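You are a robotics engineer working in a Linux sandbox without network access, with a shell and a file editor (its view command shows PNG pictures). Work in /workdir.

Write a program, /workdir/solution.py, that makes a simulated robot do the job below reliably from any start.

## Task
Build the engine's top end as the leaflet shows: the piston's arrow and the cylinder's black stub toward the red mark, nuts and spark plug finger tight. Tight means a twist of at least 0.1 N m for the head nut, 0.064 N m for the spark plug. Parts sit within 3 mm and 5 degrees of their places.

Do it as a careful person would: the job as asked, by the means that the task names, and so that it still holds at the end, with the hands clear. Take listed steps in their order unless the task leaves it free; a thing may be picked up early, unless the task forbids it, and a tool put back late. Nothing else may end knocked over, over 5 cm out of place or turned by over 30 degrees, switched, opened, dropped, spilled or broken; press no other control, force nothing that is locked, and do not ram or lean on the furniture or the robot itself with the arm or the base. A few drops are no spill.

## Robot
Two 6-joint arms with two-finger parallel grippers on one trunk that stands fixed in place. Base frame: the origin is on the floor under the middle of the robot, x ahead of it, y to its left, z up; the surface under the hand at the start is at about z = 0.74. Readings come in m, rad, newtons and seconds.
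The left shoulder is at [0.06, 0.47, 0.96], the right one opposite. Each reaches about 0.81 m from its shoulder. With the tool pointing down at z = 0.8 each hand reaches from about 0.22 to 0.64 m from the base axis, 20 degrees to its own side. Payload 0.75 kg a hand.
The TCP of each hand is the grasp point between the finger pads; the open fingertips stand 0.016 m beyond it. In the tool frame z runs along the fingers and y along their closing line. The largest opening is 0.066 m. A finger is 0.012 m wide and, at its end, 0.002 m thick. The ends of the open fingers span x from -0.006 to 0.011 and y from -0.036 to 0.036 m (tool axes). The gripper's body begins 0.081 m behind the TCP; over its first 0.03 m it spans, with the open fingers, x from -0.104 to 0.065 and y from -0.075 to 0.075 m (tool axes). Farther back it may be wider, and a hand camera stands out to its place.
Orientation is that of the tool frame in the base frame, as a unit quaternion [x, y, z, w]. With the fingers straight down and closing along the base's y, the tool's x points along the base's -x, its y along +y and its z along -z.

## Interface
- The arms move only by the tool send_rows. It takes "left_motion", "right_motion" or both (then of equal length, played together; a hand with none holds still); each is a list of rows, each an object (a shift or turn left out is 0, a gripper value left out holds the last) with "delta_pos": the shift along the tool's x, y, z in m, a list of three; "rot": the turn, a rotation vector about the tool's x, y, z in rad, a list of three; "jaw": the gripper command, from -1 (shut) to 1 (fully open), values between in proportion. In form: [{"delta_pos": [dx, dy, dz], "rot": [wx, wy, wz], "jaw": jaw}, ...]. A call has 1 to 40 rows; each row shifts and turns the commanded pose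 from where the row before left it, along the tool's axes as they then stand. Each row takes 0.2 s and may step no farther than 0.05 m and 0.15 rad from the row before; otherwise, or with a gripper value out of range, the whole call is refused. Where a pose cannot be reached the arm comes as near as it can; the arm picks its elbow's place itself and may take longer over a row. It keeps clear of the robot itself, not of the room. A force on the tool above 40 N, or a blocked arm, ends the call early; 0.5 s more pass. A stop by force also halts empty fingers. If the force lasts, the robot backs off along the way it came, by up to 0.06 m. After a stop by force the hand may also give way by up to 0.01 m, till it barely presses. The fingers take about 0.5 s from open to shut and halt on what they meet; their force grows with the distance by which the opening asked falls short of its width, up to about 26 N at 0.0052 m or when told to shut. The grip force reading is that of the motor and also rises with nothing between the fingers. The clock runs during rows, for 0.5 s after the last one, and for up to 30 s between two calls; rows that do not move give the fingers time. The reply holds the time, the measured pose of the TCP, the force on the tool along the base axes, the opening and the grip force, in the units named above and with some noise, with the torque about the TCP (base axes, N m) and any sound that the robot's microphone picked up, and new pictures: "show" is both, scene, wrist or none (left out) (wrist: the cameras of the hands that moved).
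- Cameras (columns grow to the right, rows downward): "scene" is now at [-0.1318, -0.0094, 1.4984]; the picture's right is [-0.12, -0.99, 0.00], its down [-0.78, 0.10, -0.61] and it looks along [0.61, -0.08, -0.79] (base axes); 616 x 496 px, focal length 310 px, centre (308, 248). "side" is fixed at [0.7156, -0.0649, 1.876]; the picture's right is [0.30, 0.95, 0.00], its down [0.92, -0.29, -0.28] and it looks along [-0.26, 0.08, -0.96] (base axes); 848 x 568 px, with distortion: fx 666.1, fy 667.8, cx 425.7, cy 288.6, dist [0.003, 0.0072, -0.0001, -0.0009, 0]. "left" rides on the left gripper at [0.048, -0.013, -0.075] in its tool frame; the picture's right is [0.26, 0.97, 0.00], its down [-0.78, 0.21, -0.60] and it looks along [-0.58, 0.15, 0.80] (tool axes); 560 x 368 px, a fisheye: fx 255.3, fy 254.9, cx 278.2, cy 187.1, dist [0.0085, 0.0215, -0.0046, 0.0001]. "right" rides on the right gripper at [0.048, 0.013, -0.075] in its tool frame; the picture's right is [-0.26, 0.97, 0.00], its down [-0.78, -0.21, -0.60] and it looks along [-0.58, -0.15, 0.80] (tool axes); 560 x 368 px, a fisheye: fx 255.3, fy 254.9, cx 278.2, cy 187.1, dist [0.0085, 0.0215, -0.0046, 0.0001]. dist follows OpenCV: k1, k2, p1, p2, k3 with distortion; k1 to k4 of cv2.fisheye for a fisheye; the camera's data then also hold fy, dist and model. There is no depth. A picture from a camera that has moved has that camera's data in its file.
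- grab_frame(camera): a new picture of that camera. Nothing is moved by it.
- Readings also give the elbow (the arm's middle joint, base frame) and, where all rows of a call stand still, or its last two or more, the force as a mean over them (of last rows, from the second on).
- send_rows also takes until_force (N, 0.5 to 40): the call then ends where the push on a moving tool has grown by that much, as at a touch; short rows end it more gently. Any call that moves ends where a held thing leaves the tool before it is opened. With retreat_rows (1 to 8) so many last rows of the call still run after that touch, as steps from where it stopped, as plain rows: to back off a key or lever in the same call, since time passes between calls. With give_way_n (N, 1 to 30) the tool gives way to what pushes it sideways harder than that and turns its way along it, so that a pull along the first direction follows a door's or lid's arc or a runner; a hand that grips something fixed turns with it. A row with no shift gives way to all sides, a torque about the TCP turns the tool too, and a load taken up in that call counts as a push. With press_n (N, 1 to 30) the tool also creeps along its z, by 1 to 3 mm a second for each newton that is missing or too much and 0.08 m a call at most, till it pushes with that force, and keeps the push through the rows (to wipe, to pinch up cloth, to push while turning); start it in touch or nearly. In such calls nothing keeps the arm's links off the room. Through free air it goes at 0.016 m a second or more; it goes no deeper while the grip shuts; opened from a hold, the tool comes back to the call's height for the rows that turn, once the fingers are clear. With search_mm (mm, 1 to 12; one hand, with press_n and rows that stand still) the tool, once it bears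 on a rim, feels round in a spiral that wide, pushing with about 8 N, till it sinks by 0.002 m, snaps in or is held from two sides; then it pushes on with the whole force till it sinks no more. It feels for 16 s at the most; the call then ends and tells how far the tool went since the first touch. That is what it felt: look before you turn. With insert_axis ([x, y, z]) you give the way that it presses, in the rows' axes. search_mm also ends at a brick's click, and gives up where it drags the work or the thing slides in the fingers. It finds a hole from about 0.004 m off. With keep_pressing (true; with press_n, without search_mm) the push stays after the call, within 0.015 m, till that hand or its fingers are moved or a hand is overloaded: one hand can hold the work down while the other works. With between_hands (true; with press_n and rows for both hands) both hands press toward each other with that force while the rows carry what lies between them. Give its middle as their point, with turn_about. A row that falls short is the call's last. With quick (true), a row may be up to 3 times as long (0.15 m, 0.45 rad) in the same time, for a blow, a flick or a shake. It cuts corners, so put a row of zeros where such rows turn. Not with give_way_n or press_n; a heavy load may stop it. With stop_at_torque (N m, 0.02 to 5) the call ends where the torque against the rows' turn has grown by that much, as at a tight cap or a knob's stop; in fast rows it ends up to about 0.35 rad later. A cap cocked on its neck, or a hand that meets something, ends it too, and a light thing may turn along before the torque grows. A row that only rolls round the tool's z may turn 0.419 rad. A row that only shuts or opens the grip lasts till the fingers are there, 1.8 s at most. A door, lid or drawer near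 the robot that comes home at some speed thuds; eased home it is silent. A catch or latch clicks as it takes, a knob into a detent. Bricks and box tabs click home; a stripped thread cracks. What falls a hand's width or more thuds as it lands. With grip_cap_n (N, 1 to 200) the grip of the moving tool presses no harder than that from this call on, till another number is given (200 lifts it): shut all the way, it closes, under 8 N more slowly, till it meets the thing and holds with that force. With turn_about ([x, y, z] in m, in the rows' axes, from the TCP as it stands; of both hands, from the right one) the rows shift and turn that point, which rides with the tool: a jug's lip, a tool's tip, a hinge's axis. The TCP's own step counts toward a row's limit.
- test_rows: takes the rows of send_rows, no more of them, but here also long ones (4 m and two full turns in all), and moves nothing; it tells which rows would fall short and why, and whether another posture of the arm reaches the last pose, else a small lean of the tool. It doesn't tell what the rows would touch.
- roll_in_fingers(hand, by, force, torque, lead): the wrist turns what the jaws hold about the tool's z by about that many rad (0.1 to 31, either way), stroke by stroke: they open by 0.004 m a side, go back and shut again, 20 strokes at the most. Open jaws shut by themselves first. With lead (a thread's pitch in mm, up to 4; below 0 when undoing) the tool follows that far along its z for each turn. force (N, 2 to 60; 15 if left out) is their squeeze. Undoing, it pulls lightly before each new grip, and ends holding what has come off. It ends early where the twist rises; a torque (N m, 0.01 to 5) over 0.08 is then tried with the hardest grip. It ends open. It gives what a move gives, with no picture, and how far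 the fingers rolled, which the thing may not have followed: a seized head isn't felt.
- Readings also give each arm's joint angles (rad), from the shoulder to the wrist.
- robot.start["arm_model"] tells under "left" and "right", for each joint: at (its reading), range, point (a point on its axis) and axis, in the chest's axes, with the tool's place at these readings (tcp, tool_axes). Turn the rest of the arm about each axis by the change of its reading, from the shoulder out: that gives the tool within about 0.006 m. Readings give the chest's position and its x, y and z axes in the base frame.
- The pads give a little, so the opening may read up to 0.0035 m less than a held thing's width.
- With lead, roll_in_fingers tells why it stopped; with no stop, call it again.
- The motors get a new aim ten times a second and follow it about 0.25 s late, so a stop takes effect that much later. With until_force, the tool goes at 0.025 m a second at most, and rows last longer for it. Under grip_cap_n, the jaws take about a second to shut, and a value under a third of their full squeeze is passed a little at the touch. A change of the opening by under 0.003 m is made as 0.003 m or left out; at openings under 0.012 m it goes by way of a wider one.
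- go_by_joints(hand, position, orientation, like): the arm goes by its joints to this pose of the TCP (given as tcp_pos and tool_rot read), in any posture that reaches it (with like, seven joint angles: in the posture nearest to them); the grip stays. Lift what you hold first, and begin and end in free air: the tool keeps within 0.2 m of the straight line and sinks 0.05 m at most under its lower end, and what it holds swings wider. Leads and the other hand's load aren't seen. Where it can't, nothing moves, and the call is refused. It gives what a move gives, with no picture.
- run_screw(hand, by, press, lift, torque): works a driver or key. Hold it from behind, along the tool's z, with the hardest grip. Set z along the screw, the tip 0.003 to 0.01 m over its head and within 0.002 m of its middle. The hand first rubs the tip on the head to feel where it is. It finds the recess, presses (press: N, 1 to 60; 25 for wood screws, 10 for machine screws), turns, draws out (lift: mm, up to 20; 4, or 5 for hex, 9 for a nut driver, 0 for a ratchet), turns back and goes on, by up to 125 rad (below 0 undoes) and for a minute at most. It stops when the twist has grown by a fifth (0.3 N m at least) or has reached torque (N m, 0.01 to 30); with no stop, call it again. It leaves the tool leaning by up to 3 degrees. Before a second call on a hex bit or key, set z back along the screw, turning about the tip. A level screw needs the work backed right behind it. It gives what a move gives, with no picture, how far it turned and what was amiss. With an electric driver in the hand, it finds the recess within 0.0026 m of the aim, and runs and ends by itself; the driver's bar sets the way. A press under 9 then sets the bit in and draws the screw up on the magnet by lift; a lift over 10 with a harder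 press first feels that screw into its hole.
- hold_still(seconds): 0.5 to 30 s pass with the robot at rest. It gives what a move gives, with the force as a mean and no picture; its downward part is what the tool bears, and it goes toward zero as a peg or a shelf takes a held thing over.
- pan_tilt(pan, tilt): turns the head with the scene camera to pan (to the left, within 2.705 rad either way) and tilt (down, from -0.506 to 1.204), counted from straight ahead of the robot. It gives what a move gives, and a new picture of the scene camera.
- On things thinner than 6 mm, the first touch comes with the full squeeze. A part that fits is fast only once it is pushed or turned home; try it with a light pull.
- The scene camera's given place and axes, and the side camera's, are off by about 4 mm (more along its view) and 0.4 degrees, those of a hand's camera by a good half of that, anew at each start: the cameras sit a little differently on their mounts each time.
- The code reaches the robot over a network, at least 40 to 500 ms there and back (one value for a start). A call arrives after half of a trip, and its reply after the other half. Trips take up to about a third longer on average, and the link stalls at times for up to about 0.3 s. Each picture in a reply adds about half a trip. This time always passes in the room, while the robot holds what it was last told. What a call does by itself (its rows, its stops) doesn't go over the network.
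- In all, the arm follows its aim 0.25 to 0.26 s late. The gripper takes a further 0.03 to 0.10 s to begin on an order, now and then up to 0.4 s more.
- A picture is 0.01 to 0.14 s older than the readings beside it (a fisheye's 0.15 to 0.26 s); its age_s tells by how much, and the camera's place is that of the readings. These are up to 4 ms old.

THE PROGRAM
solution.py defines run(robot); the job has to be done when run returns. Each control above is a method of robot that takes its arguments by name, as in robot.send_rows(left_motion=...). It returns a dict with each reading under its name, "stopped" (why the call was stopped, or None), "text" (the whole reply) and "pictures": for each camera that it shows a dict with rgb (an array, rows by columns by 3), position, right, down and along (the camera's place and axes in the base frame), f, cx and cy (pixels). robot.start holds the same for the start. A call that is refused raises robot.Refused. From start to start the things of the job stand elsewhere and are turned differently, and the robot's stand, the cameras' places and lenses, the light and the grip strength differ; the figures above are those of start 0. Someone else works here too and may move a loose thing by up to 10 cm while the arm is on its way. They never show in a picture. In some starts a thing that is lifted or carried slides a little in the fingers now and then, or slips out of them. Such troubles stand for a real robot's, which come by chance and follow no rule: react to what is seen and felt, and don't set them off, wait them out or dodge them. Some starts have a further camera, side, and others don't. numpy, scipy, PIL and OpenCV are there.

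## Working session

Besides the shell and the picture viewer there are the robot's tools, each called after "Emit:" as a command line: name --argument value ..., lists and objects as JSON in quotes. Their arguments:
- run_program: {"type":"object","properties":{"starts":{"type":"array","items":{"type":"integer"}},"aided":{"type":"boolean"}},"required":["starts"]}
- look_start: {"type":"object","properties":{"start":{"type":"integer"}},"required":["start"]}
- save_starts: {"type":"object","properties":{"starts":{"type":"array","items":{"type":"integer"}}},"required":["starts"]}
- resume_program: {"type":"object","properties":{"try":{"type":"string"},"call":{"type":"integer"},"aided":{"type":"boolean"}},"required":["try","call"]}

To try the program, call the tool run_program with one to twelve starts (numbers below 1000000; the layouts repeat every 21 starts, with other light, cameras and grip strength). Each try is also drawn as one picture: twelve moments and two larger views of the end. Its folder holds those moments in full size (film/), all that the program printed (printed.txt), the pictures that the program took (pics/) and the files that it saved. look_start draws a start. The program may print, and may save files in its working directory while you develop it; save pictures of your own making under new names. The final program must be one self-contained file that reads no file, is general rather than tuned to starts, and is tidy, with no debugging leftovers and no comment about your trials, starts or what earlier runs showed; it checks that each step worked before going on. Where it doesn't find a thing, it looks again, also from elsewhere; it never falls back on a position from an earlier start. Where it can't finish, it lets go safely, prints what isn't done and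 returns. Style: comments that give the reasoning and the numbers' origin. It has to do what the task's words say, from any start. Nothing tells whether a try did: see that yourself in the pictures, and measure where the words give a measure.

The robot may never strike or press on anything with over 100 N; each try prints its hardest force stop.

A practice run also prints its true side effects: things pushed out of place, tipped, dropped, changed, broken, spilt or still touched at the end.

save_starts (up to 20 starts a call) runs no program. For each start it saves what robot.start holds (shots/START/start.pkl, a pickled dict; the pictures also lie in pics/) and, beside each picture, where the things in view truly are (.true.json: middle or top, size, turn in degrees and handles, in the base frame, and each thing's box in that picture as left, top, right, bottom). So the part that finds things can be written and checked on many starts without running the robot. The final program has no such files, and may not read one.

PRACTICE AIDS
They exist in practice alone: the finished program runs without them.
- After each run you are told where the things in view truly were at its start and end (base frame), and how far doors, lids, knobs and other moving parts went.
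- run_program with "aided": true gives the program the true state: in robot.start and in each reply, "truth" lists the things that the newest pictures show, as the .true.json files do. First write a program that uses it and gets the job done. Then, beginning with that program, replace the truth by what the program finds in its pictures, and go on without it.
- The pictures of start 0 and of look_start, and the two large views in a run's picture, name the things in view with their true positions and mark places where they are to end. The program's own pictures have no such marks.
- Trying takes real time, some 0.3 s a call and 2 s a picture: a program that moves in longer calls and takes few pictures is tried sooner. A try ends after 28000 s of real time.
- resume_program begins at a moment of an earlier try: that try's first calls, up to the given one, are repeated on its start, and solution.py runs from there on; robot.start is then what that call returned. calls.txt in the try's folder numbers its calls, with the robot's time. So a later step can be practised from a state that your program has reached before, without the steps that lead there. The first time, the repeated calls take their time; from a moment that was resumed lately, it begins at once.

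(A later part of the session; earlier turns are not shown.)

```bash
cd /workdir; ls; wc -l src/* dev/*.py; cat src/a_geom.py src/b_shape.py src/c_view.py
```

```text
__pycache__
dev
pics
runs
shots
solution.py
src
start0
view
   125 src/a_geom.py
   113 src/b_shape.py
   204 src/c_view.py
   185 src/d_parts.py
    74 src/e_arm.py
    83 src/f_belief.py
   160 src/g_motion.py
   255 src/h_rig.py
    79 src/k_find.py
   195 src/m_handle.py
    80 src/p_job.py
    59 dev/base.py
    35 dev/cam.py
    18 dev/closeups.py
    11 dev/fing0.py
    36 dev/fing1.py
    31 dev/fing2.py
    45 dev/fing3.py
    36 dev/fit_eng.py
    61 dev/fit_parts.py
     9 dev/fr.py
     8 dev/fr2.py
    89 dev/harness.py
    23 dev/kin.py
    39 dev/kinerr.py
    24 dev/m_resp.py
    13 dev/main.py
    15 dev/mont.py
    35 dev/ov.py
    15 dev/rect.py
    12 dev/sends.py
    10 dev/summ.py
    17 dev/tau.py
    13 dev/tau2.py
    10 dev/tau3.py
    14 dev/top.py
     6 dev/v.py
    43 dev/xlib.py
  2280 total
from functools import lru_cache

import cv2
import numpy as np
from scipy.sparse.csgraph import dijkstra
from scipy.spatial.transform import Rotation

MM = 1e-3
DEG = np.pi / 180
X, Y, Z = np.eye(3)


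# ----------------------------------------------------------------------------------------------
# Poses are 4 x 4 matrices.  A small change of pose is a six-vector (shift, turn) in the pose's
# own axes, and the doubt about a pose is the covariance of such a vector.
# ----------------------------------------------------------------------------------------------

def turn(v):
    return Rotation.from_rotvec(v).as_matrix()


def turn_of(R):
    return Rotation.from_matrix(R).as_rotvec()


def skew(v):
    return np.array([[0, -v[2], v[1]], [v[2], 0, -v[0]], [-v[1], v[0], 0]])


def about(axis, angle):
    """The turn by an angle, or the turns by many, about a unit axis."""
    angle, K = np.asarray(angle, float)[..., None, None], skew(axis)
    return np.eye(3) + np.sin(angle) * K + (1 - np.cos(angle)) * (K @ K)


def rx(angle):
    return about(X, angle)


def ry(angle):
    return about(Y, angle)


def rz(angle):
    return about(Z, angle)


def pose(p=(0, 0, 0), R=np.eye(3)):
    T = np.zeros(np.broadcast_shapes(np.shape(p)[:-1], R.shape[:-2]) + (4, 4))
    T[..., :3, :3], T[..., :3, 3], T[..., 3, 3] = R, p, 1
    return T


def inv(T):
    back = T[..., :3, :3].swapaxes(-1, -2)
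    return pose(-(back @ T[..., :3, 3:])[..., 0], back)


def carry(T, points):
    if T.ndim == 2:
        return np.asarray(points) @ T[:3, :3].T + T[:3, 3]
    return points @ T[:, :3, :3].swapaxes(1, 2) + T[:, None, :3, 3]


def shifted(T, by):
    return pose(T[..., :3, 3] + by, T[..., :3, :3])


def nudged(T, change):
    return T @ pose(change[:3], turn(change[3:]))


def change_between(A, B):
    D = inv(A) @ B
    return np.r_[D[:3, 3], turn_of(D[:3, :3])]


def adjoint(T):
    """Takes a small change given in the axes of T to the axes in which T itself is given."""
    A = np.zeros((6, 6))
    A[:3, :3] = A[3:, 3:] = T[:3, :3]
    A[:3, 3:] = skew(T[:3, 3]) @ T[:3, :3]
    return A


def doubt(mm, deg):
    return np.diag(np.r_[np.ones(3) * mm * MM, np.ones(3) * deg * DEG] ** 2)


def doubt_at(cov, T):
    """The doubt that a pose passes on to the frame T which rides on it."""
    A = adjoint(inv(T))
    return A @ cov @ A.T


def between(A, B, share):
    """The pose that lies this share of the way from A to B."""
    step = turn_of(A[:3, :3].T @ B[:3, :3])
    return pose(A[:3, 3] + share * (B[:3, 3] - A[:3, 3]), A[:3, :3] @ turn(share * step))


def unit(v):
    return v / (np.linalg.norm(v, axis=-1, keepdims=True) + 1e-12)


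def norm(v):
    return float(np.linalg.norm(v))


def angle_between(a, b):
    return float(np.arccos(np.clip(unit(a) @ unit(b), -1, 1)))


def wrap(a, period=2 * np.pi):
    return (a + period / 2) % period - period / 2


def heading(v):
    return float(np.arctan2(v[1], v[0]))


def swing(a, b):
    """The least turn that takes direction a to direction b."""
    return turn(unit(np.cross(a, b)) * angle_between(a, b))


# ----------------------------------------------------------------------------------------------
# Shapes: unions of convex prisms, with lines drawn on their faces.  Sizes are given in mm.
# ----------------------------------------------------------------------------------------------

def ring(d, n=40, at=(0, 0), phase=0.0):
    a = phase + np.arange(n) * 2 * np.pi / n
    return np.c_[np.cos(a), np.sin(a)] * d / 2 + at


def hexagon(flats):
    """Corners on the x axis, so two of the flats face along y."""
    return ring(flats / np.cos(np.pi / 6), 6)


def box(lx, ly, r=0.0, at=(0, 0)):
    signs = np.array([[1, 1], [-1, 1], [-1, -1], [1, -1]])
    arcs = []
    for k, s in enumerate(signs):
        a = (k + np.linspace(0, 1, 7 if r else 1)) * np.pi / 2
        arcs.append(s * [lx / 2 - r, ly / 2 - r] + r * np.c_[np.cos(a), np.sin(a)])
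    return np.vstack(arcs) + at


ALONG_X = pose(R=ry(np.pi / 2))
ALONG_Y = pose(R=rx(-np.pi / 2))


class Shape:
    """Holds points along all edges, each with its direction and the normals of its two faces."""

    def __init__(self):
        self.pieces, self.solids = [], []

    def _line(self, a, b, face_a, face_b, frame, solid, smooth=False, dark=0):
        n = max(1, round(norm(b - a) / 0.7))
        R = frame[:3, :3]
        points = (a + (b - a) * ((np.arange(n) + 0.5) / n)[:, None]) @ R.T + frame[:3, 3]
        same = np.r_[R @ (b - a) / n * MM, R @ face_a, R @ face_b, solid, smooth, dark]
        self.pieces.append(np.c_[points * MM, np.tile(same, (n, 1))])

    def block(self, low, top, frame=np.eye(4), edges='tbs', dark=0):
        """A convex solid between two loops of corners.  `edges` names those to look for: top,
        bottom, sides, and with 'o' only where they are the solid's outline."""
        middle = np.vstack([low, top]).mean(0)

        def outward(normals, anchors):
            return unit(normals) * np.sign((normals * (anchors - middle)).sum(-1, keepdims=True))

        sides = outward(np.cross(np.roll(low, -1, 0) - low, top - low), low)
        caps = [outward(np.cross(v, np.roll(v, -1, 0)).sum(0), v[0]) for v in (top, low)]
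        me = len(self.solids)
        for level, cap, letter in zip((top, low), caps, 'tb'):
            if letter in edges:
                for a, b, side in zip(level, np.roll(level, -1, 0), sides):
                    self._line(a, b, cap, side, frame, me, 'o' in edges, dark * (letter == 't'))
        if 's' in edges:
            for a, b, left, right in zip(low, top, np.roll(sides, 1, 0), sides):
                self._line(a, b, left, right, frame, me, 'o' in edges or left @ right > 0.8)
        few = slice(None, None, len(low) // 12 if len(low) > 30 else 1)
        normals = np.vstack([sides[few], *caps]) @ frame[:3, :3].T
        anchors = carry(frame, np.vstack([low[few], top[:1], low[:1]])) * MM
        corners = carry(frame, np.vstack([low[few], top[few]])) * MM
        self.solids.append((normals, (normals * anchors).sum(1), corners))
        return self

    def prism(self, outline, z0, z1, frame=np.eye(4), edges='tbs', taper=1.0, dark=0):
        """An outline drawn out from z0 to z1; `taper` scales its top end."""
        middle = outline.mean(0)
        low = np.c_[outline, np.full(len(outline), z0)]
        top = np.c_[middle + (outline - middle) * taper, np.full(len(outline), z1)]
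        return self.block(low, top, frame, edges, dark)

    def mark(self, outline, z, frame=np.eye(4), dark=1):
        """A hole's rim or a drawing on the last prism; dark: 1 if darker inside, -1 if lighter."""
        points = np.c_[outline, np.full(len(outline), z)]
        for a, b in zip(points, np.roll(points, -1, 0)):
            self._line(a, b, Z, Z, frame, len(self.solids) - 1, dark=dark)
        return self

    def done(self):
        rows = np.vstack([np.zeros((0, 15)), *self.pieces])
        self.point, self.step = rows[:, 0:3], rows[:, 3:6]
        self.face_a, self.face_b = rows[:, 6:9], rows[:, 9:12]
        self.solid, self.smooth, self.dark = rows[:, 12].astype(int), rows[:, 13] > 0, rows[:, 14]
        self.corners = np.vstack([c for _, _, c in self.solids])
        self.low, self.high = self.corners.min(0), self.corners.max(0)
        self.middle, self.radius = (self.low + self.high) / 2, norm(self.high - self.low) / 2
        return self

    def hides(self, eye, points, grow, own=None):
        """Which points lie behind or in the shape (grown by `grow`), seen from `eye`."""
        hidden = np.zeros(len(points), bool)
        rays = points - eye
        for k, (normals, offsets, _) in enumerate(self.solids):
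            rate = rays @ normals.T
            rate[np.abs(rate) < 1e-12] = 1e-12
            t = (offsets + grow - normals @ eye) / rate
            enter = np.where(rate < 0, t, 0.0).max(1)
            leave = np.where(rate > 0, t, 1.0).min(1)
            hit = enter < leave
            hidden |= hit if own is None else hit & (own != k)
        return hidden

    def distance(self, points, limit):
        """Distance of points from the shape, up to a limit.  It comes out too small beside the
        shape's edges, which errs to safety."""
        found = np.full(len(points), limit)
        for normals, offsets, corners in self.solids:
            near = np.flatnonzero(((points > corners.min(0) - limit)
                                   & (points < corners.max(0) + limit)).all(1))
            found[near] = np.minimum(found[near], (points[near] @ normals.T - offsets).max(1))
        return found

# ----------------------------------------------------------------------------------------------
# Pictures, and the fitting of a shape's edges to them.  Poses here are in the camera's frame.
# ----------------------------------------------------------------------------------------------

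EDGE_CONTRAST = 5.0     # grey levels per pixel at which an edge counts half; grain stays below 2
DIRECTIONS = 8


def sample(image, uv):
    uv = uv.astype(np.float32)
    flat = uv.reshape(-1, uv.shape[-2], 2)
    out = cv2.remap(image, flat[..., 0], flat[..., 1], cv2.INTER_LINEAR)
    return out.reshape(uv.shape[:-1] + image.shape[2:])


class View:
    def __init__(self, picture):
        self.rgb = np.asarray(picture['rgb'], np.uint8)
        u, _, vt = np.linalg.svd(np.array([picture[k] for k in ('right', 'down', 'along')]).T)
        self.told = pose(picture['position'], u @ vt)
        self.T = self.told
        self.f = np.array([picture['f'], picture.get('fy', picture['f'])], float)
        self.c = np.array([picture['cx'], picture['cy']], float) - 0.5
        self.fisheye = picture.get('model') == 'fisheye'
        self.k = np.asarray(picture['dist'], float)[:4] if self.fisheye else np.zeros(4)
        self.height, self.width = self.rgb.shape[:2]
        self.soft = cv2.GaussianBlur(self.rgb.astype(np.float32), (0, 0), 0.6)
        self.gx = cv2.Scharr(self.soft, -1, 1, 0, scale=1 / 32)
        self.gy = cv2.Scharr(self.soft, -1, 0, 1, scale=1 / 32)
        self.clear = np.zeros((self.height, self.width), np.uint8)
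        self.clear[3:-3, 3:-3] = 1
        if self.fisheye:
            # The lens blacks out the corners, from about 1.1 rad off its axis.
            v, u = np.mgrid[:self.height, :self.width]
            self.clear[np.hypot(u - self.c[0], v - self.c[1]) > 1.06 * self.f[0]] = 0
        self.covers = []
        self._maps = {}

    def _bend(self, angle):
        a2, k = angle * angle, self.k
        return 1 + a2 * (k[0] + a2 * (k[1] + a2 * (k[2] + a2 * k[3])))

    def pixel(self, points):
        if not self.fisheye:
            return points[..., :2] / np.maximum(points[..., 2:], 1e-3) * self.f + self.c
        r = np.hypot(points[..., 0], points[..., 1]) + 1e-12
        angle = np.minimum(np.arctan2(r, points[..., 2]), 1.6)
        return points[..., :2] * (angle * self._bend(angle) / r)[..., None] * self.f + self.c

    def ray(self, uv):
        xy = (np.asarray(uv, float) - self.c) / self.f
        if not self.fisheye:
            return unit(np.concatenate([xy, np.ones_like(xy[..., :1])], -1))
        r = np.linalg.norm(xy, axis=-1, keepdims=True) + 1e-12
        angle = r
        for _ in range(6):
            angle = r / self._bend(angle)
        return np.concatenate([xy * np.sin(angle) / r, np.cos(angle)], -1)

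    def project(self, points):
        """Pixels of points of the base frame."""
        return self.pixel(carry(inv(self.T), points))

    def on_level(self, uv, z):
        """Where the rays of these pixels meet the height z."""
        rays = self.ray(uv) @ self.T[:3, :3].T
        reach = (z - self.T[2, 3]) / np.minimum(rays[..., 2], -1e-3)
        return self.T[:3, 3] + rays * reach[..., None]

    def shows(self, uv):
        u = np.clip(np.rint(uv[..., 0]).astype(int), 0, self.width - 1)
        v = np.clip(np.rint(uv[..., 1]).astype(int), 0, self.height - 1)
        return self.clear[v, u] > 0

    def keep_covers_near(self, middle, radius):
        """Forgets the covers that can't hide anything of this ball."""
        def near(shape, T):
            centre = carry(T, shape.middle)
            share = np.clip(centre @ middle / (middle @ middle), 0, 1)
            return norm(centre - share * middle) < shape.radius + radius * share + 0.01
        self.covers = [cover for cover in self.covers if near(*cover)]

    def edges(self, shape, T, spacing=3.0):
        """The shape's edge points in sight: their numbers, pixels and normals in the picture."""
        eye = inv(T)[:3, 3]
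        to_eye = unit(eye - shape.point)
        a, b = (to_eye * shape.face_a).sum(1), (to_eye * shape.face_b).sum(1)
        i = np.flatnonzero(np.where(shape.smooth, a * b < 0, np.maximum(a, b) > 0.08))
        uv = self.pixel(carry(T, shape.point[i]))
        along = self.pixel(carry(T, shape.point[i] + shape.step[i])) - uv
        length = np.linalg.norm(along, axis=1)
        keep = (np.diff(np.cumsum(length) // spacing, prepend=-1) > 0) & self.shows(uv)
        i, uv, along = i[keep], uv[keep], unit(along[keep])
        keep = ~shape.hides(eye, shape.point[i], -0.15 * MM, shape.solid[i])
        for other, where in self.covers:
            back = inv(where)
            keep &= ~other.hides(back[:3, 3], carry(back @ T, shape.point[i]), 0.0)
        # An outline runs anticlockwise, so on a face in sight this normal points out of it.
        return i[keep], uv[keep], np.c_[-along[keep, 1], along[keep, 0]]

    def strength(self, uv, normal, dark):
        """How strong an edge with this normal is at these pixels (one row for each normal)."""
        gx, gy = sample(self.gx, uv), sample(self.gy, uv)
        nx, ny = normal[:, 0, None, None], normal[:, 1, None, None]
        across, along = gx * nx + gy * ny, gy * nx - gx * ny
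        power = np.sqrt((across ** 2).mean(-1)) - 0.7 * np.sqrt((along ** 2).mean(-1))
        wrong_way = across.sum(-1) * dark[:, None] < 0
        return np.maximum(power, 0) * np.where(wrong_way, 0.25, 1.0)

    def direction_maps(self, spread):
        """For each of eight normals: how good an edge lies within `spread` pixels (0 to 1)."""
        if spread not in self._maps:
            xx, yy = (self.gx ** 2).mean(2), (self.gy ** 2).mean(2)
            xy = (self.gx * self.gy).mean(2)
            maps = []
            for a in np.arange(DIRECTIONS) * np.pi / DIRECTIONS:
                c, s = np.cos(a), np.sin(a)
                across = np.maximum(c * c * xx + 2 * c * s * xy + s * s * yy, 0)
                power = np.sqrt(across) - 1.2 * np.sqrt(np.maximum(xx + yy - across, 0))
                power = np.maximum(power, 0) ** 2
                good = (power / (power + EDGE_CONTRAST ** 2)).astype(np.float32)
                if spread:
                    good = cv2.dilate(good, np.ones((2 * spread + 1,) * 2, np.uint8))
                good = cv2.GaussianBlur(good, (0, 0), 0.5 + spread / 2)
                maps.append(np.where(self.clear > 0, good, 0.25))
            self._maps[spread] = np.array(maps, np.float32)
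        return self._maps[spread]

    def scan(self, shape, guesses, reach, spread=1, points=160):
        """Slides each guessed pose over the picture by up to `reach` pixels; the best come first."""
        maps = self.direction_maps(spread)
        line = np.arange(-(reach // (spread + 1)), reach // (spread + 1) + 1) * (spread + 1)
        du, dv = (g.ravel().astype(int) for g in np.meshgrid(line, line))
        found = []
        for T in guesses:
            _, uv, normal = self.edges(shape, T, 2.0)
            if len(uv) < 8:
                continue
            few = slice(None, None, len(uv) // points + 1)
            uv, normal = np.rint(uv[few]).astype(int), normal[few]
            k = np.rint(np.arctan2(normal[:, 1], normal[:, 0]) / np.pi * DIRECTIONS).astype(int)
            score = maps[(k % DIRECTIONS)[:, None], np.clip(uv[:, 1:] + dv, 0, self.height - 1),
                         np.clip(uv[:, :1] + du, 0, self.width - 1)].mean(0)
            best = np.argmax(score)
            middle = uv.mean(0)
            R = swing(self.ray(middle), self.ray(middle + [du[best], dv[best]]))
            found.append((float(score[best]), pose(R=R) @ T))
        return sorted(found, key=lambda f: -f[0])

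    def match(self, shape, T, width, spacing=3.0):
        """For each edge point: where, along its normal, the picture's edge lies, and how surely.

        All edges within three widths are weighed by contrast and nearness, against a constant
        that stands for "no edge here"; so clutter and hidden stretches pull little.
        """
        i, uv, normal = self.edges(shape, T, spacing)
        if len(i) < 6:
            return None
        offsets = np.arange(-np.ceil(3 * width + 1), np.ceil(3 * width + 1) + 0.1, 1.0)
        grid = uv[:, None] + normal[:, None] * offsets[:, None]
        g = self.strength(grid, normal, shape.dark[i]) * self.shows(grid)
        before, peak, after = g[:, :-2], g[:, 1:-1], g[:, 2:]
        is_peak = (peak > before) & (peak >= after)
        at = offsets[1:-1] + 0.5 * (before - after) / np.minimum(before - 2 * peak + after, -1e-6)
        at = np.where(is_peak, at, 0.0)
        good = is_peak * peak ** 2 / (peak ** 2 + EDGE_CONTRAST ** 2)
        weight = good * np.exp(-0.5 * (at / width) ** 2)
        total = weight.sum(1)
        return i, normal, (weight * at).sum(1) / (total + 1e-9), total / (total + 0.15), total

    def slopes(self, points, normal, T):
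        """How far edge points move along their normals for each of the six changes of T."""
        q = carry(T, points)
        uv = self.pixel(q)
        J = np.stack([((self.pixel(q + 1e-5 * axis) - uv) * normal).sum(1) * 1e5
                      for axis in T[:3, :3].T], 1)
        return np.c_[J, np.cross(points, J)]

    def fit(self, shape, T, cov, prior=None, width=3.0):
        """Draws the pose T onto the picture's edges, held by `cov` to `prior` (or to T)."""
        prior = T if prior is None else prior
        hold = np.linalg.inv(cov)
        widths = [w for w in (5.0, 4.0, 3.0, 2.3, 1.7, 1.3, 1.0) if w <= width] + [0.8] * 3
        for w in widths:
            found = self.match(shape, T, w)
            if found is None:
                return Fit(prior, cov, 0.0, 0)
            i, normal, miss, weight, total = found
            J = self.slopes(shape.point[i], normal, T)
            # Neighbours along an edge share their error, so each counts as good to a pixel only.
            info = J.T @ (J * weight[:, None]) / max(w, 1.0) ** 2
            pull = J.T @ (weight * miss) / max(w, 1.0) ** 2
            T = nudged(T, np.linalg.solve(info + hold, pull + hold @ change_between(T, prior)))
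        return Fit(T, np.linalg.inv(info + hold), float(np.minimum(total, 1).mean()), len(i))


class Fit:
    """A fitted pose with its doubt; `score` is the share of its `count` edge points that match."""

    def __init__(self, T, cov, score, count):
        self.T, self.cov, self.score, self.count = T, cov, score, count
        self.surprise, self.good = 0.0, False
```

```bash
cd /workdir; cat src/d_parts.py src/e_arm.py src/f_belief.py
```

```text
# ----------------------------------------------------------------------------------------------
# The work.  All sizes were measured in the hands' pictures, in mm.  The engine's frame stands on
# the table under the middle of its plate, with x toward the red mark.  A part's frame is that
# which it has on the engine, with the origin in the middle of its underside.
# ----------------------------------------------------------------------------------------------

TABLE = 0.74
PLATE, BOARD = 8.0, 10.0                    # thickness of the engine's plate and of a parts board
DECK, EYE, STUD_TOP = 92.2, 125.3, 172.8    # heights of the deck, the rod's eye and the studs' ends
STUDS = [(26.0 * a, 20.5 * b) for a in (1, -1) for b in (1, -1)]
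SHEET = 1.2                                 # thickness of a gasket
PIN_HOLE = 16.0                             # height of the pin's hole in the piston
OUTLINE = box(80, 58, 6.6)                  # shared by the deck, the gaskets, cylinder and head
UNDER = pose(R=rx(np.pi))
DOWN = np.diag([-1.0, 1, -1])               # the tool with its fingers down, closing along y


def pierced(shape, z, hole, dark):
    for stud in STUDS:
        shape.mark(ring(hole, 24, stud), z, dark=dark)
    return shape


def engine_shape():
    s = Shape().prism(box(190, 140), 0, PLATE, edges='tbo', dark=1)
    s.mark(np.array([[61.7, -22.9], [91, 0], [61.7, 22.9]]), 8.2, dark=0)
    for a, b in np.sign(STUDS):
        s.mark(ring(16.5, 24, (83 * a, 58 * b)), 9.3, dark=-1)
    s.prism(box(104, 46), PLATE, 22, edges='')
    s.prism(ring(80, 12), -29, 29, pose((0, 0, 48)) @ ALONG_Y, edges='')
    s.prism(ring(30, 12), -39, 39, pose((0, 0, 48)) @ ALONG_Y, edges='')
    s.prism(ring(13, 12), -54, 54, pose((0, 0, 48)) @ ALONG_Y, edges='')
    s.prism(box(80.4, 58.3, 6.8), 45, DECK, edges='t', dark=-1).mark(ring(36.3), DECK)
    for stud in STUDS:
        s.prism(ring(7.2, 32, stud), DECK, STUD_TOP - 2, edges='s')
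        s.prism(ring(7.2, 32, stud), STUD_TOP - 2, STUD_TOP, edges='tso', taper=0.65)
    eye = pose((0, 0, EYE)) @ ALONG_Y
    s.prism(ring(17.2), -6, 6, eye).mark(ring(11.3), 6, eye, 0).mark(ring(11.3), 6, eye @ UNDER, 0)
    return s.prism(box(10.2, 5.8), DECK, EYE - 8, edges='s').done()


def gasket_shape(bore):
    s = Shape().prism(OUTLINE, 0, SHEET, edges='t').mark(ring(bore), SHEET, dark=0)
    return pierced(s, SHEET, 8.8, 0).done()


def piston_shape():
    s = Shape().prism(ring(35.4), 0, 31.6, edges='bs')
    for side in (ALONG_Y, inv(ALONG_Y)):
        s.mark(ring(10.4, 24), 17.3, pose((0, 0, PIN_HOLE)) @ side)
    s.prism(ring(35.4), 31.6, 34, edges='tbs', taper=0.92)
    arrow = [(13, 0), (1.7, 8), (1.7, 2.5), (-11.4, 2.5), (-11.4, -2.5), (1.7, -2.5), (1.7, -8)]
    return s.mark(np.array(arrow), 34).done()


def pin_shape():
    """Unlike the other parts it has its origin in its middle, and its axis along x."""
    s = Shape().prism(ring(9.9, 32), -14.4, 14.4, ALONG_X, edges='s')
    for end in (ALONG_X, inv(ALONG_X)):
        s.prism(ring(9.9, 32), 14.4, 16, end, edges='tbso', taper=0.66).mark(ring(5.3, 24), 16, end)
    return s.done()


def cylinder_shape():
    s = pierced(Shape().prism(OUTLINE, 0, 54).mark(ring(35.5), 54), 54, 8.4, 1)
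    return s.prism(ring(21, 24), 40, 50, pose((0, 0, 20.5)) @ ALONG_X, edges='ts').done()


def head_shape():
    s = pierced(Shape().prism(OUTLINE, 0, 14), 14, 8.4, 1)
    s.prism(ring(22.2), 14, 20.5).mark(ring(10.4), 20.5)
    for x in (-26, 26):
        for y in (-6.9, 0, 6.9):
            s.prism(box(25.5, 1.4, at=(x, y)), 14, 22.2, edges='tso')
    return s.done()


def nut_shape():
    s = Shape().prism(ring(16.7, 32), 0, 1.2, edges='bso').mark(ring(7.8, 24), 0, UNDER)
    s.prism(hexagon(13), 1.2, 15, edges='s')
    return s.prism(hexagon(13), 15, 16, edges='tso', taper=0.9).mark(hexagon(7.3), 16).done()


def plug_shape():
    s = Shape().prism(ring(9.4, 24), 0, 10.2, edges='bs').prism(ring(15.2, 24), 10.2, 15.6, edges='bs')
    s.prism(hexagon(16), 15.6, 26.8).prism(ring(13, 24), 26.8, 52.8, edges='ts', taper=0.82)
    return s.prism(ring(4, 24), 52.8, 62, edges='tso').done()


def board_shape(pin_rest):
    """A parts board with the two blocks under its gasket, and the pin's rest or the plug's ring."""
    s = Shape().prism(box(230, 210), 0, BOARD, edges='t')
    for x in (-90, -30):
        s.prism(box(12, 36, at=(x, -55)), BOARD, 22, edges='')
    if pin_rest:
        return s.prism(box(14, 18, at=(60, -52)), BOARD, 22, edges='').done()
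    return s.prism(ring(22, 12, (60, 55)), BOARD, 26, edges='').done()


ENGINE, PIN_BOARD, PLUG_BOARD = engine_shape(), board_shape(True), board_shape(False)


# The hand, in the tool's frame.  The fingers' inner faces lean, so that they pinch at their tips.
FINGER = np.array([[8.39, 16.46], [-1.54, 16.13], [-25.8, -51], [19.7, -41]])       # x and z
KNUCKLE = np.array([[19, -37], [-26, -45], [-28.5, -52], [-19, -80], [18, -80], [26, -52]])
TIP = np.array([3.4, 0, 16.3]) * MM
FULL_OPENING = 0.066


def finger_faces(z):
    """How far a finger's inner and outer face stand off the half opening, at this z."""
    return -0.035 + 0.101 * (17 - z), 1.42 + 0.446 * (17 - z)


@lru_cache(maxsize=32)
def hand_shape(opening_mm):
    s = Shape()
    for side in (-1, 1):
        for outline, faces, edges in ((FINGER, finger_faces(FINGER[:, 1]), 'tbso'),
                                      (KNUCKLE, np.outer([6.5, 26], np.ones(6)), '')):
            s.block(*(np.c_[outline[:, 0], side * (opening_mm / 2 + y), outline[:, 1]]
                      for y in faces), edges=edges)
    s.prism(box(56, 150), -112, -81, edges='').prism(box(60, 64), -225, -112, edges='')
    s.prism(box(76, 46, at=(-66, 0)), -135, -81, edges='')
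    return s.prism(box(30, 50, at=(50, 0)), -115, -81, edges='').done()


def hand_balls():
    """Balls (x, y, z, radius, finger) that fill the hand; finger is -1 or 1, and 0 for its body."""
    balls = []
    for z in (16, 14, 11.5, 8.5, 5, 1, -4, -10, -17, -25, -34):
        inner, outer = finger_faces(z)
        x0, x1 = (np.interp(-z, -FINGER[k, 1], FINGER[k, 0]) for k in ([1, 2], [0, 3]))
        r = (outer - inner) / 2
        row = [(x, inner + r, min(z, 16.3 - r), r) for x in np.linspace(x0 + r, x1 - r, 4 if z > 0 else 3)]
        row += [(x, inner, z, 0) for x in (x0, x1)]
        balls += [(x, side * y, z, r, side) for x, y, z, r in row for side in (-1, 1)]
    balls += [(x, side * 16, z, 12, side) for x in (-16, 0, 15) for z in (-49, -68) for side in (-1, 1)]
    balls += [(x, y, -97, 17, 0) for x in (-12, 12) for y in (-60, -36, -12, 12, 36, 60)]
    balls += [(x, y, -100, 19, 0) for x in (-87, -66) for y in (-8, 8)]
    balls += [(-80, 0, -120, 22, 0), (-45, 0, -118, 16, 0), (42, 0, -108, 16, 0)]
    balls += [(53, y, -84, 14, 0) for y in (-13, 13)]
    balls += [(0, 0, z, 36, 0) for z in (-138, -168, -200)]
    return np.array(balls, float) * [MM, MM, MM, MM, 1]


HAND_BALLS = hand_balls()


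def grips(points, azimuths, pitches, bite):
    """Tool poses in a part's frame: fingers down on a point, pitched about their closing line,
    then turned about the part's z.  The fingertips go `bite` mm beyond the point."""
    pad = pose(bite * MM * Z - TIP)
    return np.array([pose(np.array(point) * MM, rz(a * DEG) @ ry(-p * DEG) @ DOWN) @ pad
                     for point in points for a in azimuths for p in pitches])


class Kind:
    """What is known of a kind of part: its shape, how it may be gripped (tool poses, the width
    between the fingers, their force in N), and into how many equal turns about z it divides."""

    def __init__(self, name, shape, grips, width, squeeze, fold):
        self.name, self.shape, self.grips = name, shape, grips
        self.width, self.squeeze = width * MM, squeeze
        self.turns = pose(R=rz(np.arange(fold) * 2 * np.pi / fold))
        points = np.vstack([shape.corners, shape.point])
        self.skin = points[np.unique(np.rint(points / 0.012), axis=0, return_index=True)[1]]
        self.opening = min(self.width + 0.014, FULL_OPENING)


PITCHES = range(-35, 56, 5)
SHEET_GRIPS = grips([(x, 0, SHEET / 2) for x in (-24, -12, 0, 12, 24)], (0, 180), PITCHES, 4)
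BASE_GASKET = Kind('base gasket', gasket_shape(37.8), SHEET_GRIPS, 58, 10, 2)
HEAD_GASKET = Kind('head gasket', gasket_shape(36.5), SHEET_GRIPS, 58, 10, 2)
PISTON = Kind('piston', piston_shape(), grips([(0, 0, 25)], range(0, 360, 10), PITCHES, 5), 35.4, 200, 1)
PIN = Kind('pin', pin_shape(), grips([(x, 0, 0) for x in (-10.5, 10.5)], (0, 180), PITCHES, 3), 10, 200, 2)
CYLINDER = Kind('cylinder', cylinder_shape(),
                grips([(x, 0, 45) for x in (-10, 0, 10)], (0, 180), PITCHES, 10), 58, 200, 1)
HEAD = Kind('head', head_shape(),
            grips([(x, 0, 9) for x in (-20, -10, 0, 10, 20)], (0, 180), PITCHES, 3), 58, 200, 2)
NUT = Kind('nut', nut_shape(),
           grips([(0, 0, 10.5)], range(0, 360, 60), range(-130, 131, 5), 2.5), 13, 200, 6)
PLUG = Kind('plug', plug_shape(),
            grips([(0, 0, 22)], range(0, 360, 60), range(-130, 131, 5), 2.5), 16, 200, 6)

# ----------------------------------------------------------------------------------------------
# The arms' geometry, from robot.start["arm_model"].  Joints: waist, shoulder, elbow, forearm roll,
# wrist pitch and wrist roll; the left arm's readings are mirrored to match the right's.
# ----------------------------------------------------------------------------------------------

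SHOULDER = {'left': np.array([0.06, 0.47, 0.96]), 'right': np.array([0.06, -0.47, 0.96])}
MIRROR = {'left': np.array([-1, 1, 1, -1, 1, -1]), 'right': np.ones(6)}
UPPER_ARM, KINK = np.hypot(0.3, 0.05955), np.arctan2(0.05955, 0.3)
FOREARM, WRIST_TO_TCP = 0.3, 0.1997


def links(side, q):
    """Poses of the upper arm (at the shoulder), forearm (at the elbow) and tool, for any many q."""
    q = np.moveaxis(q, -1, 0)
    upper, fore = rz(q[0]) @ ry(q[1] + KINK), rz(q[0]) @ ry(q[1] + q[2])
    elbow = SHOULDER[side] + upper[..., 2] * UPPER_ARM
    R = fore @ rz(q[3]) @ ry(q[4]) @ rz(q[5])
    tcp = elbow + fore[..., 2] * FOREARM + R[..., 2] * WRIST_TO_TCP
    return pose(SHOULDER[side], upper), pose(elbow, fore), pose(tcp, R)


def tool_pose(side, q):
    return links(side, q)[2]


def joint_slopes(side, q, point=None):
    """How a point on the tool shifts, and the tool turns, for each joint (6 x 6, base axes)."""
    upper, fore, tool = links(side, q)
    wrist = tool[:3, 3] - tool[:3, 2] * WRIST_TO_TCP
    axes = np.array([Z, upper[:3, 1], upper[:3, 1], fore[:3, 2],
                     fore[:3, :3] @ rz(q[3]) @ Y, tool[:3, 2]])
    origins = np.array([upper[:3, 3], upper[:3, 3], fore[:3, 3], wrist, wrist, wrist])
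    return np.c_[np.cross(axes, (tool[:3, 3] if point is None else point) - origins), axes].T


def joints_for(side, T, like=np.zeros(6)):
    """Joint angles for tool poses, with the wrist as in `like`; out of reach the elbow is straight."""
    w = T[..., :3, 3] - T[..., :3, 2] * WRIST_TO_TCP - SHOULDER[side]
    cosine = ((w * w).sum(-1) - UPPER_ARM ** 2 - FOREARM ** 2) / (2 * UPPER_ARM * FOREARM)
    bend = np.arccos(np.clip(cosine, -1, 1))
    waist = np.arctan2(w[..., 1], w[..., 0])
    lean = (np.arctan2(np.hypot(w[..., 0], w[..., 1]), w[..., 2])
            - np.arctan2(FOREARM * np.sin(bend), UPPER_ARM + FOREARM * np.cos(bend)))
    M = (rz(waist) @ ry(lean + bend)).swapaxes(-1, -2) @ T[..., :3, :3]
    roll = np.arctan2(M[..., 1, 2], M[..., 0, 2])
    flip = np.abs(wrap(roll - like[..., 3])) > np.pi / 2
    return np.stack([waist, lean - KINK, bend + KINK, wrap(roll + np.pi * flip),
                     np.arccos(np.clip(M[..., 2, 2], -1, 1)) * np.where(flip, -1, 1),
                     wrap(np.arctan2(M[..., 2, 1], -M[..., 2, 0]) + np.pi * flip)], -1)


def strain(q):
    """What a posture costs: nothing in the middle of the joints' ranges, infinite beyond them.

    The elbow keeps 0.25 rad from straight, for the controller stops just short of that; the
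    shoulder doesn't lean back to the stand; a straight wrist makes both rolls spin.
    """
    room = np.stack([q[..., 2] - KINK - 0.25, 2.75 - q[..., 2], q[..., 1] + 0.4, 1.2 - q[..., 1],
                     2.9 - np.abs(q[..., 3]), 2.05 - q[..., 4], 1.7 + q[..., 4],
                     2.9 - np.abs(q[..., 5]), 1.75 - np.abs(q[..., 0])], -1)
    cost = (np.maximum(1 - room / 0.4, 0) ** 2).sum(-1) + 0.05 * np.abs(q[..., 3]) ** 2
    cost += 2 * np.maximum(1 - np.abs(q[..., 4]) / 0.45, 0) ** 2
    return np.where(room.min(-1) < 0, np.inf, cost)


def gravity_torques(side, q, load):
    """On each joint, N m; the links' masses are rough, for a fitted factor goes with them."""
    _, fore, tool = links(side, q)
    elbow, tcp = fore[:3, 3], tool[:3, 3]
    masses = [((SHOULDER[side] + elbow) / 2, 0.9, 2), (elbow + fore[:3, 2] * FOREARM / 2, 0.6, 3),
              (tcp - tool[:3, 2] * 0.12, 0.9, 6), (tcp, load, 6)]
    return sum(-9.81 * kg * joint_slopes(side, q, point)[2] * (np.arange(6) < carried_by)
               for point, kg, carried_by in masses)

# ----------------------------------------------------------------------------------------------
# What is believed: one Kalman filter over the errors of the arms, the cameras' mounts and the
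# poses of all things.  Each fit of a shape to a picture is a measurement of it, so that every
# look at the engine also tells more of where the hand truly is.
# ----------------------------------------------------------------------------------------------

class Belief:
    def __init__(self):
        self.P, self.members = np.zeros((0, 0)), []

    def enrol(self, member, cov):
        member.slot = slice(len(self.P), len(self.P) + len(cov))
        self.P = np.pad(self.P, (0, len(cov)))
        self.members.append(member)
        self.forget(member, cov)

    def forget(self, member, cov):
        self.P[member.slot], self.P[:, member.slot] = 0, 0
        self.P[member.slot, member.slot] = cov

    def relative(self, viewer, frame):
        """The pose of a frame as seen from another, and how it depends on the filter's state."""
        M = inv(viewer.T) @ frame.T
        return M, frame.slopes(len(self.P)) - adjoint(inv(M)) @ viewer.slopes(len(self.P))

    def doubt_between(self, viewer, frame):
        J = self.relative(viewer, frame)[1]
        return J @ self.P @ J.T

    def update(self, J, before, change, after):
        """A measurement moved the quantity J x by `change`, and took its doubt from before to after."""
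        gain = np.linalg.solve(before, J @ self.P).T
        self.P -= gain @ (before - after) @ gain.T
        self.P = (self.P + self.P.T) / 2
        step = gain @ change
        for member in self.members:
            member.absorb(step[member.slot])

    def tell(self, frame, rows, misses, sigmas):
        """Measures some components of a frame's change of pose directly."""
        J = np.asarray(rows) @ frame.slopes(len(self.P))
        own = J @ self.P @ J.T
        self.update(J, own + np.diag(np.square(sigmas)), np.asarray(misses), np.zeros_like(own))


class Frame:
    """A doubtful pose that stands in the room or rides on a parent frame."""

    def __init__(self, belief, local, cov, parent=None):
        self.belief, self.local, self.parent = belief, local, parent
        belief.enrol(self, cov)

    @property
    def T(self):
        return self.local if self.parent is None else self.parent.T @ self.local

    def slopes(self, size):
        J = np.zeros((6, size))
        if self.parent is not None:
            J = adjoint(inv(self.local)) @ self.parent.slopes(size)
        J[:, self.slot] += np.eye(6)
        return J

    def absorb(self, change):
        self.local = nudged(self.local, change)

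    def set(self, local, cov, parent=None):
        self.local, self.parent = local, parent
        self.belief.forget(self, cov)

    def loosen(self, cov):
        self.belief.P[self.slot, self.slot] += cov


class Thing(Frame):
    def __init__(self, belief, shape, local, cov, kind=None):
        super().__init__(belief, local, cov)
        self.shape, self.kind = shape, kind

    @property
    def middle(self):
        return carry(self.T, self.shape.middle)
```

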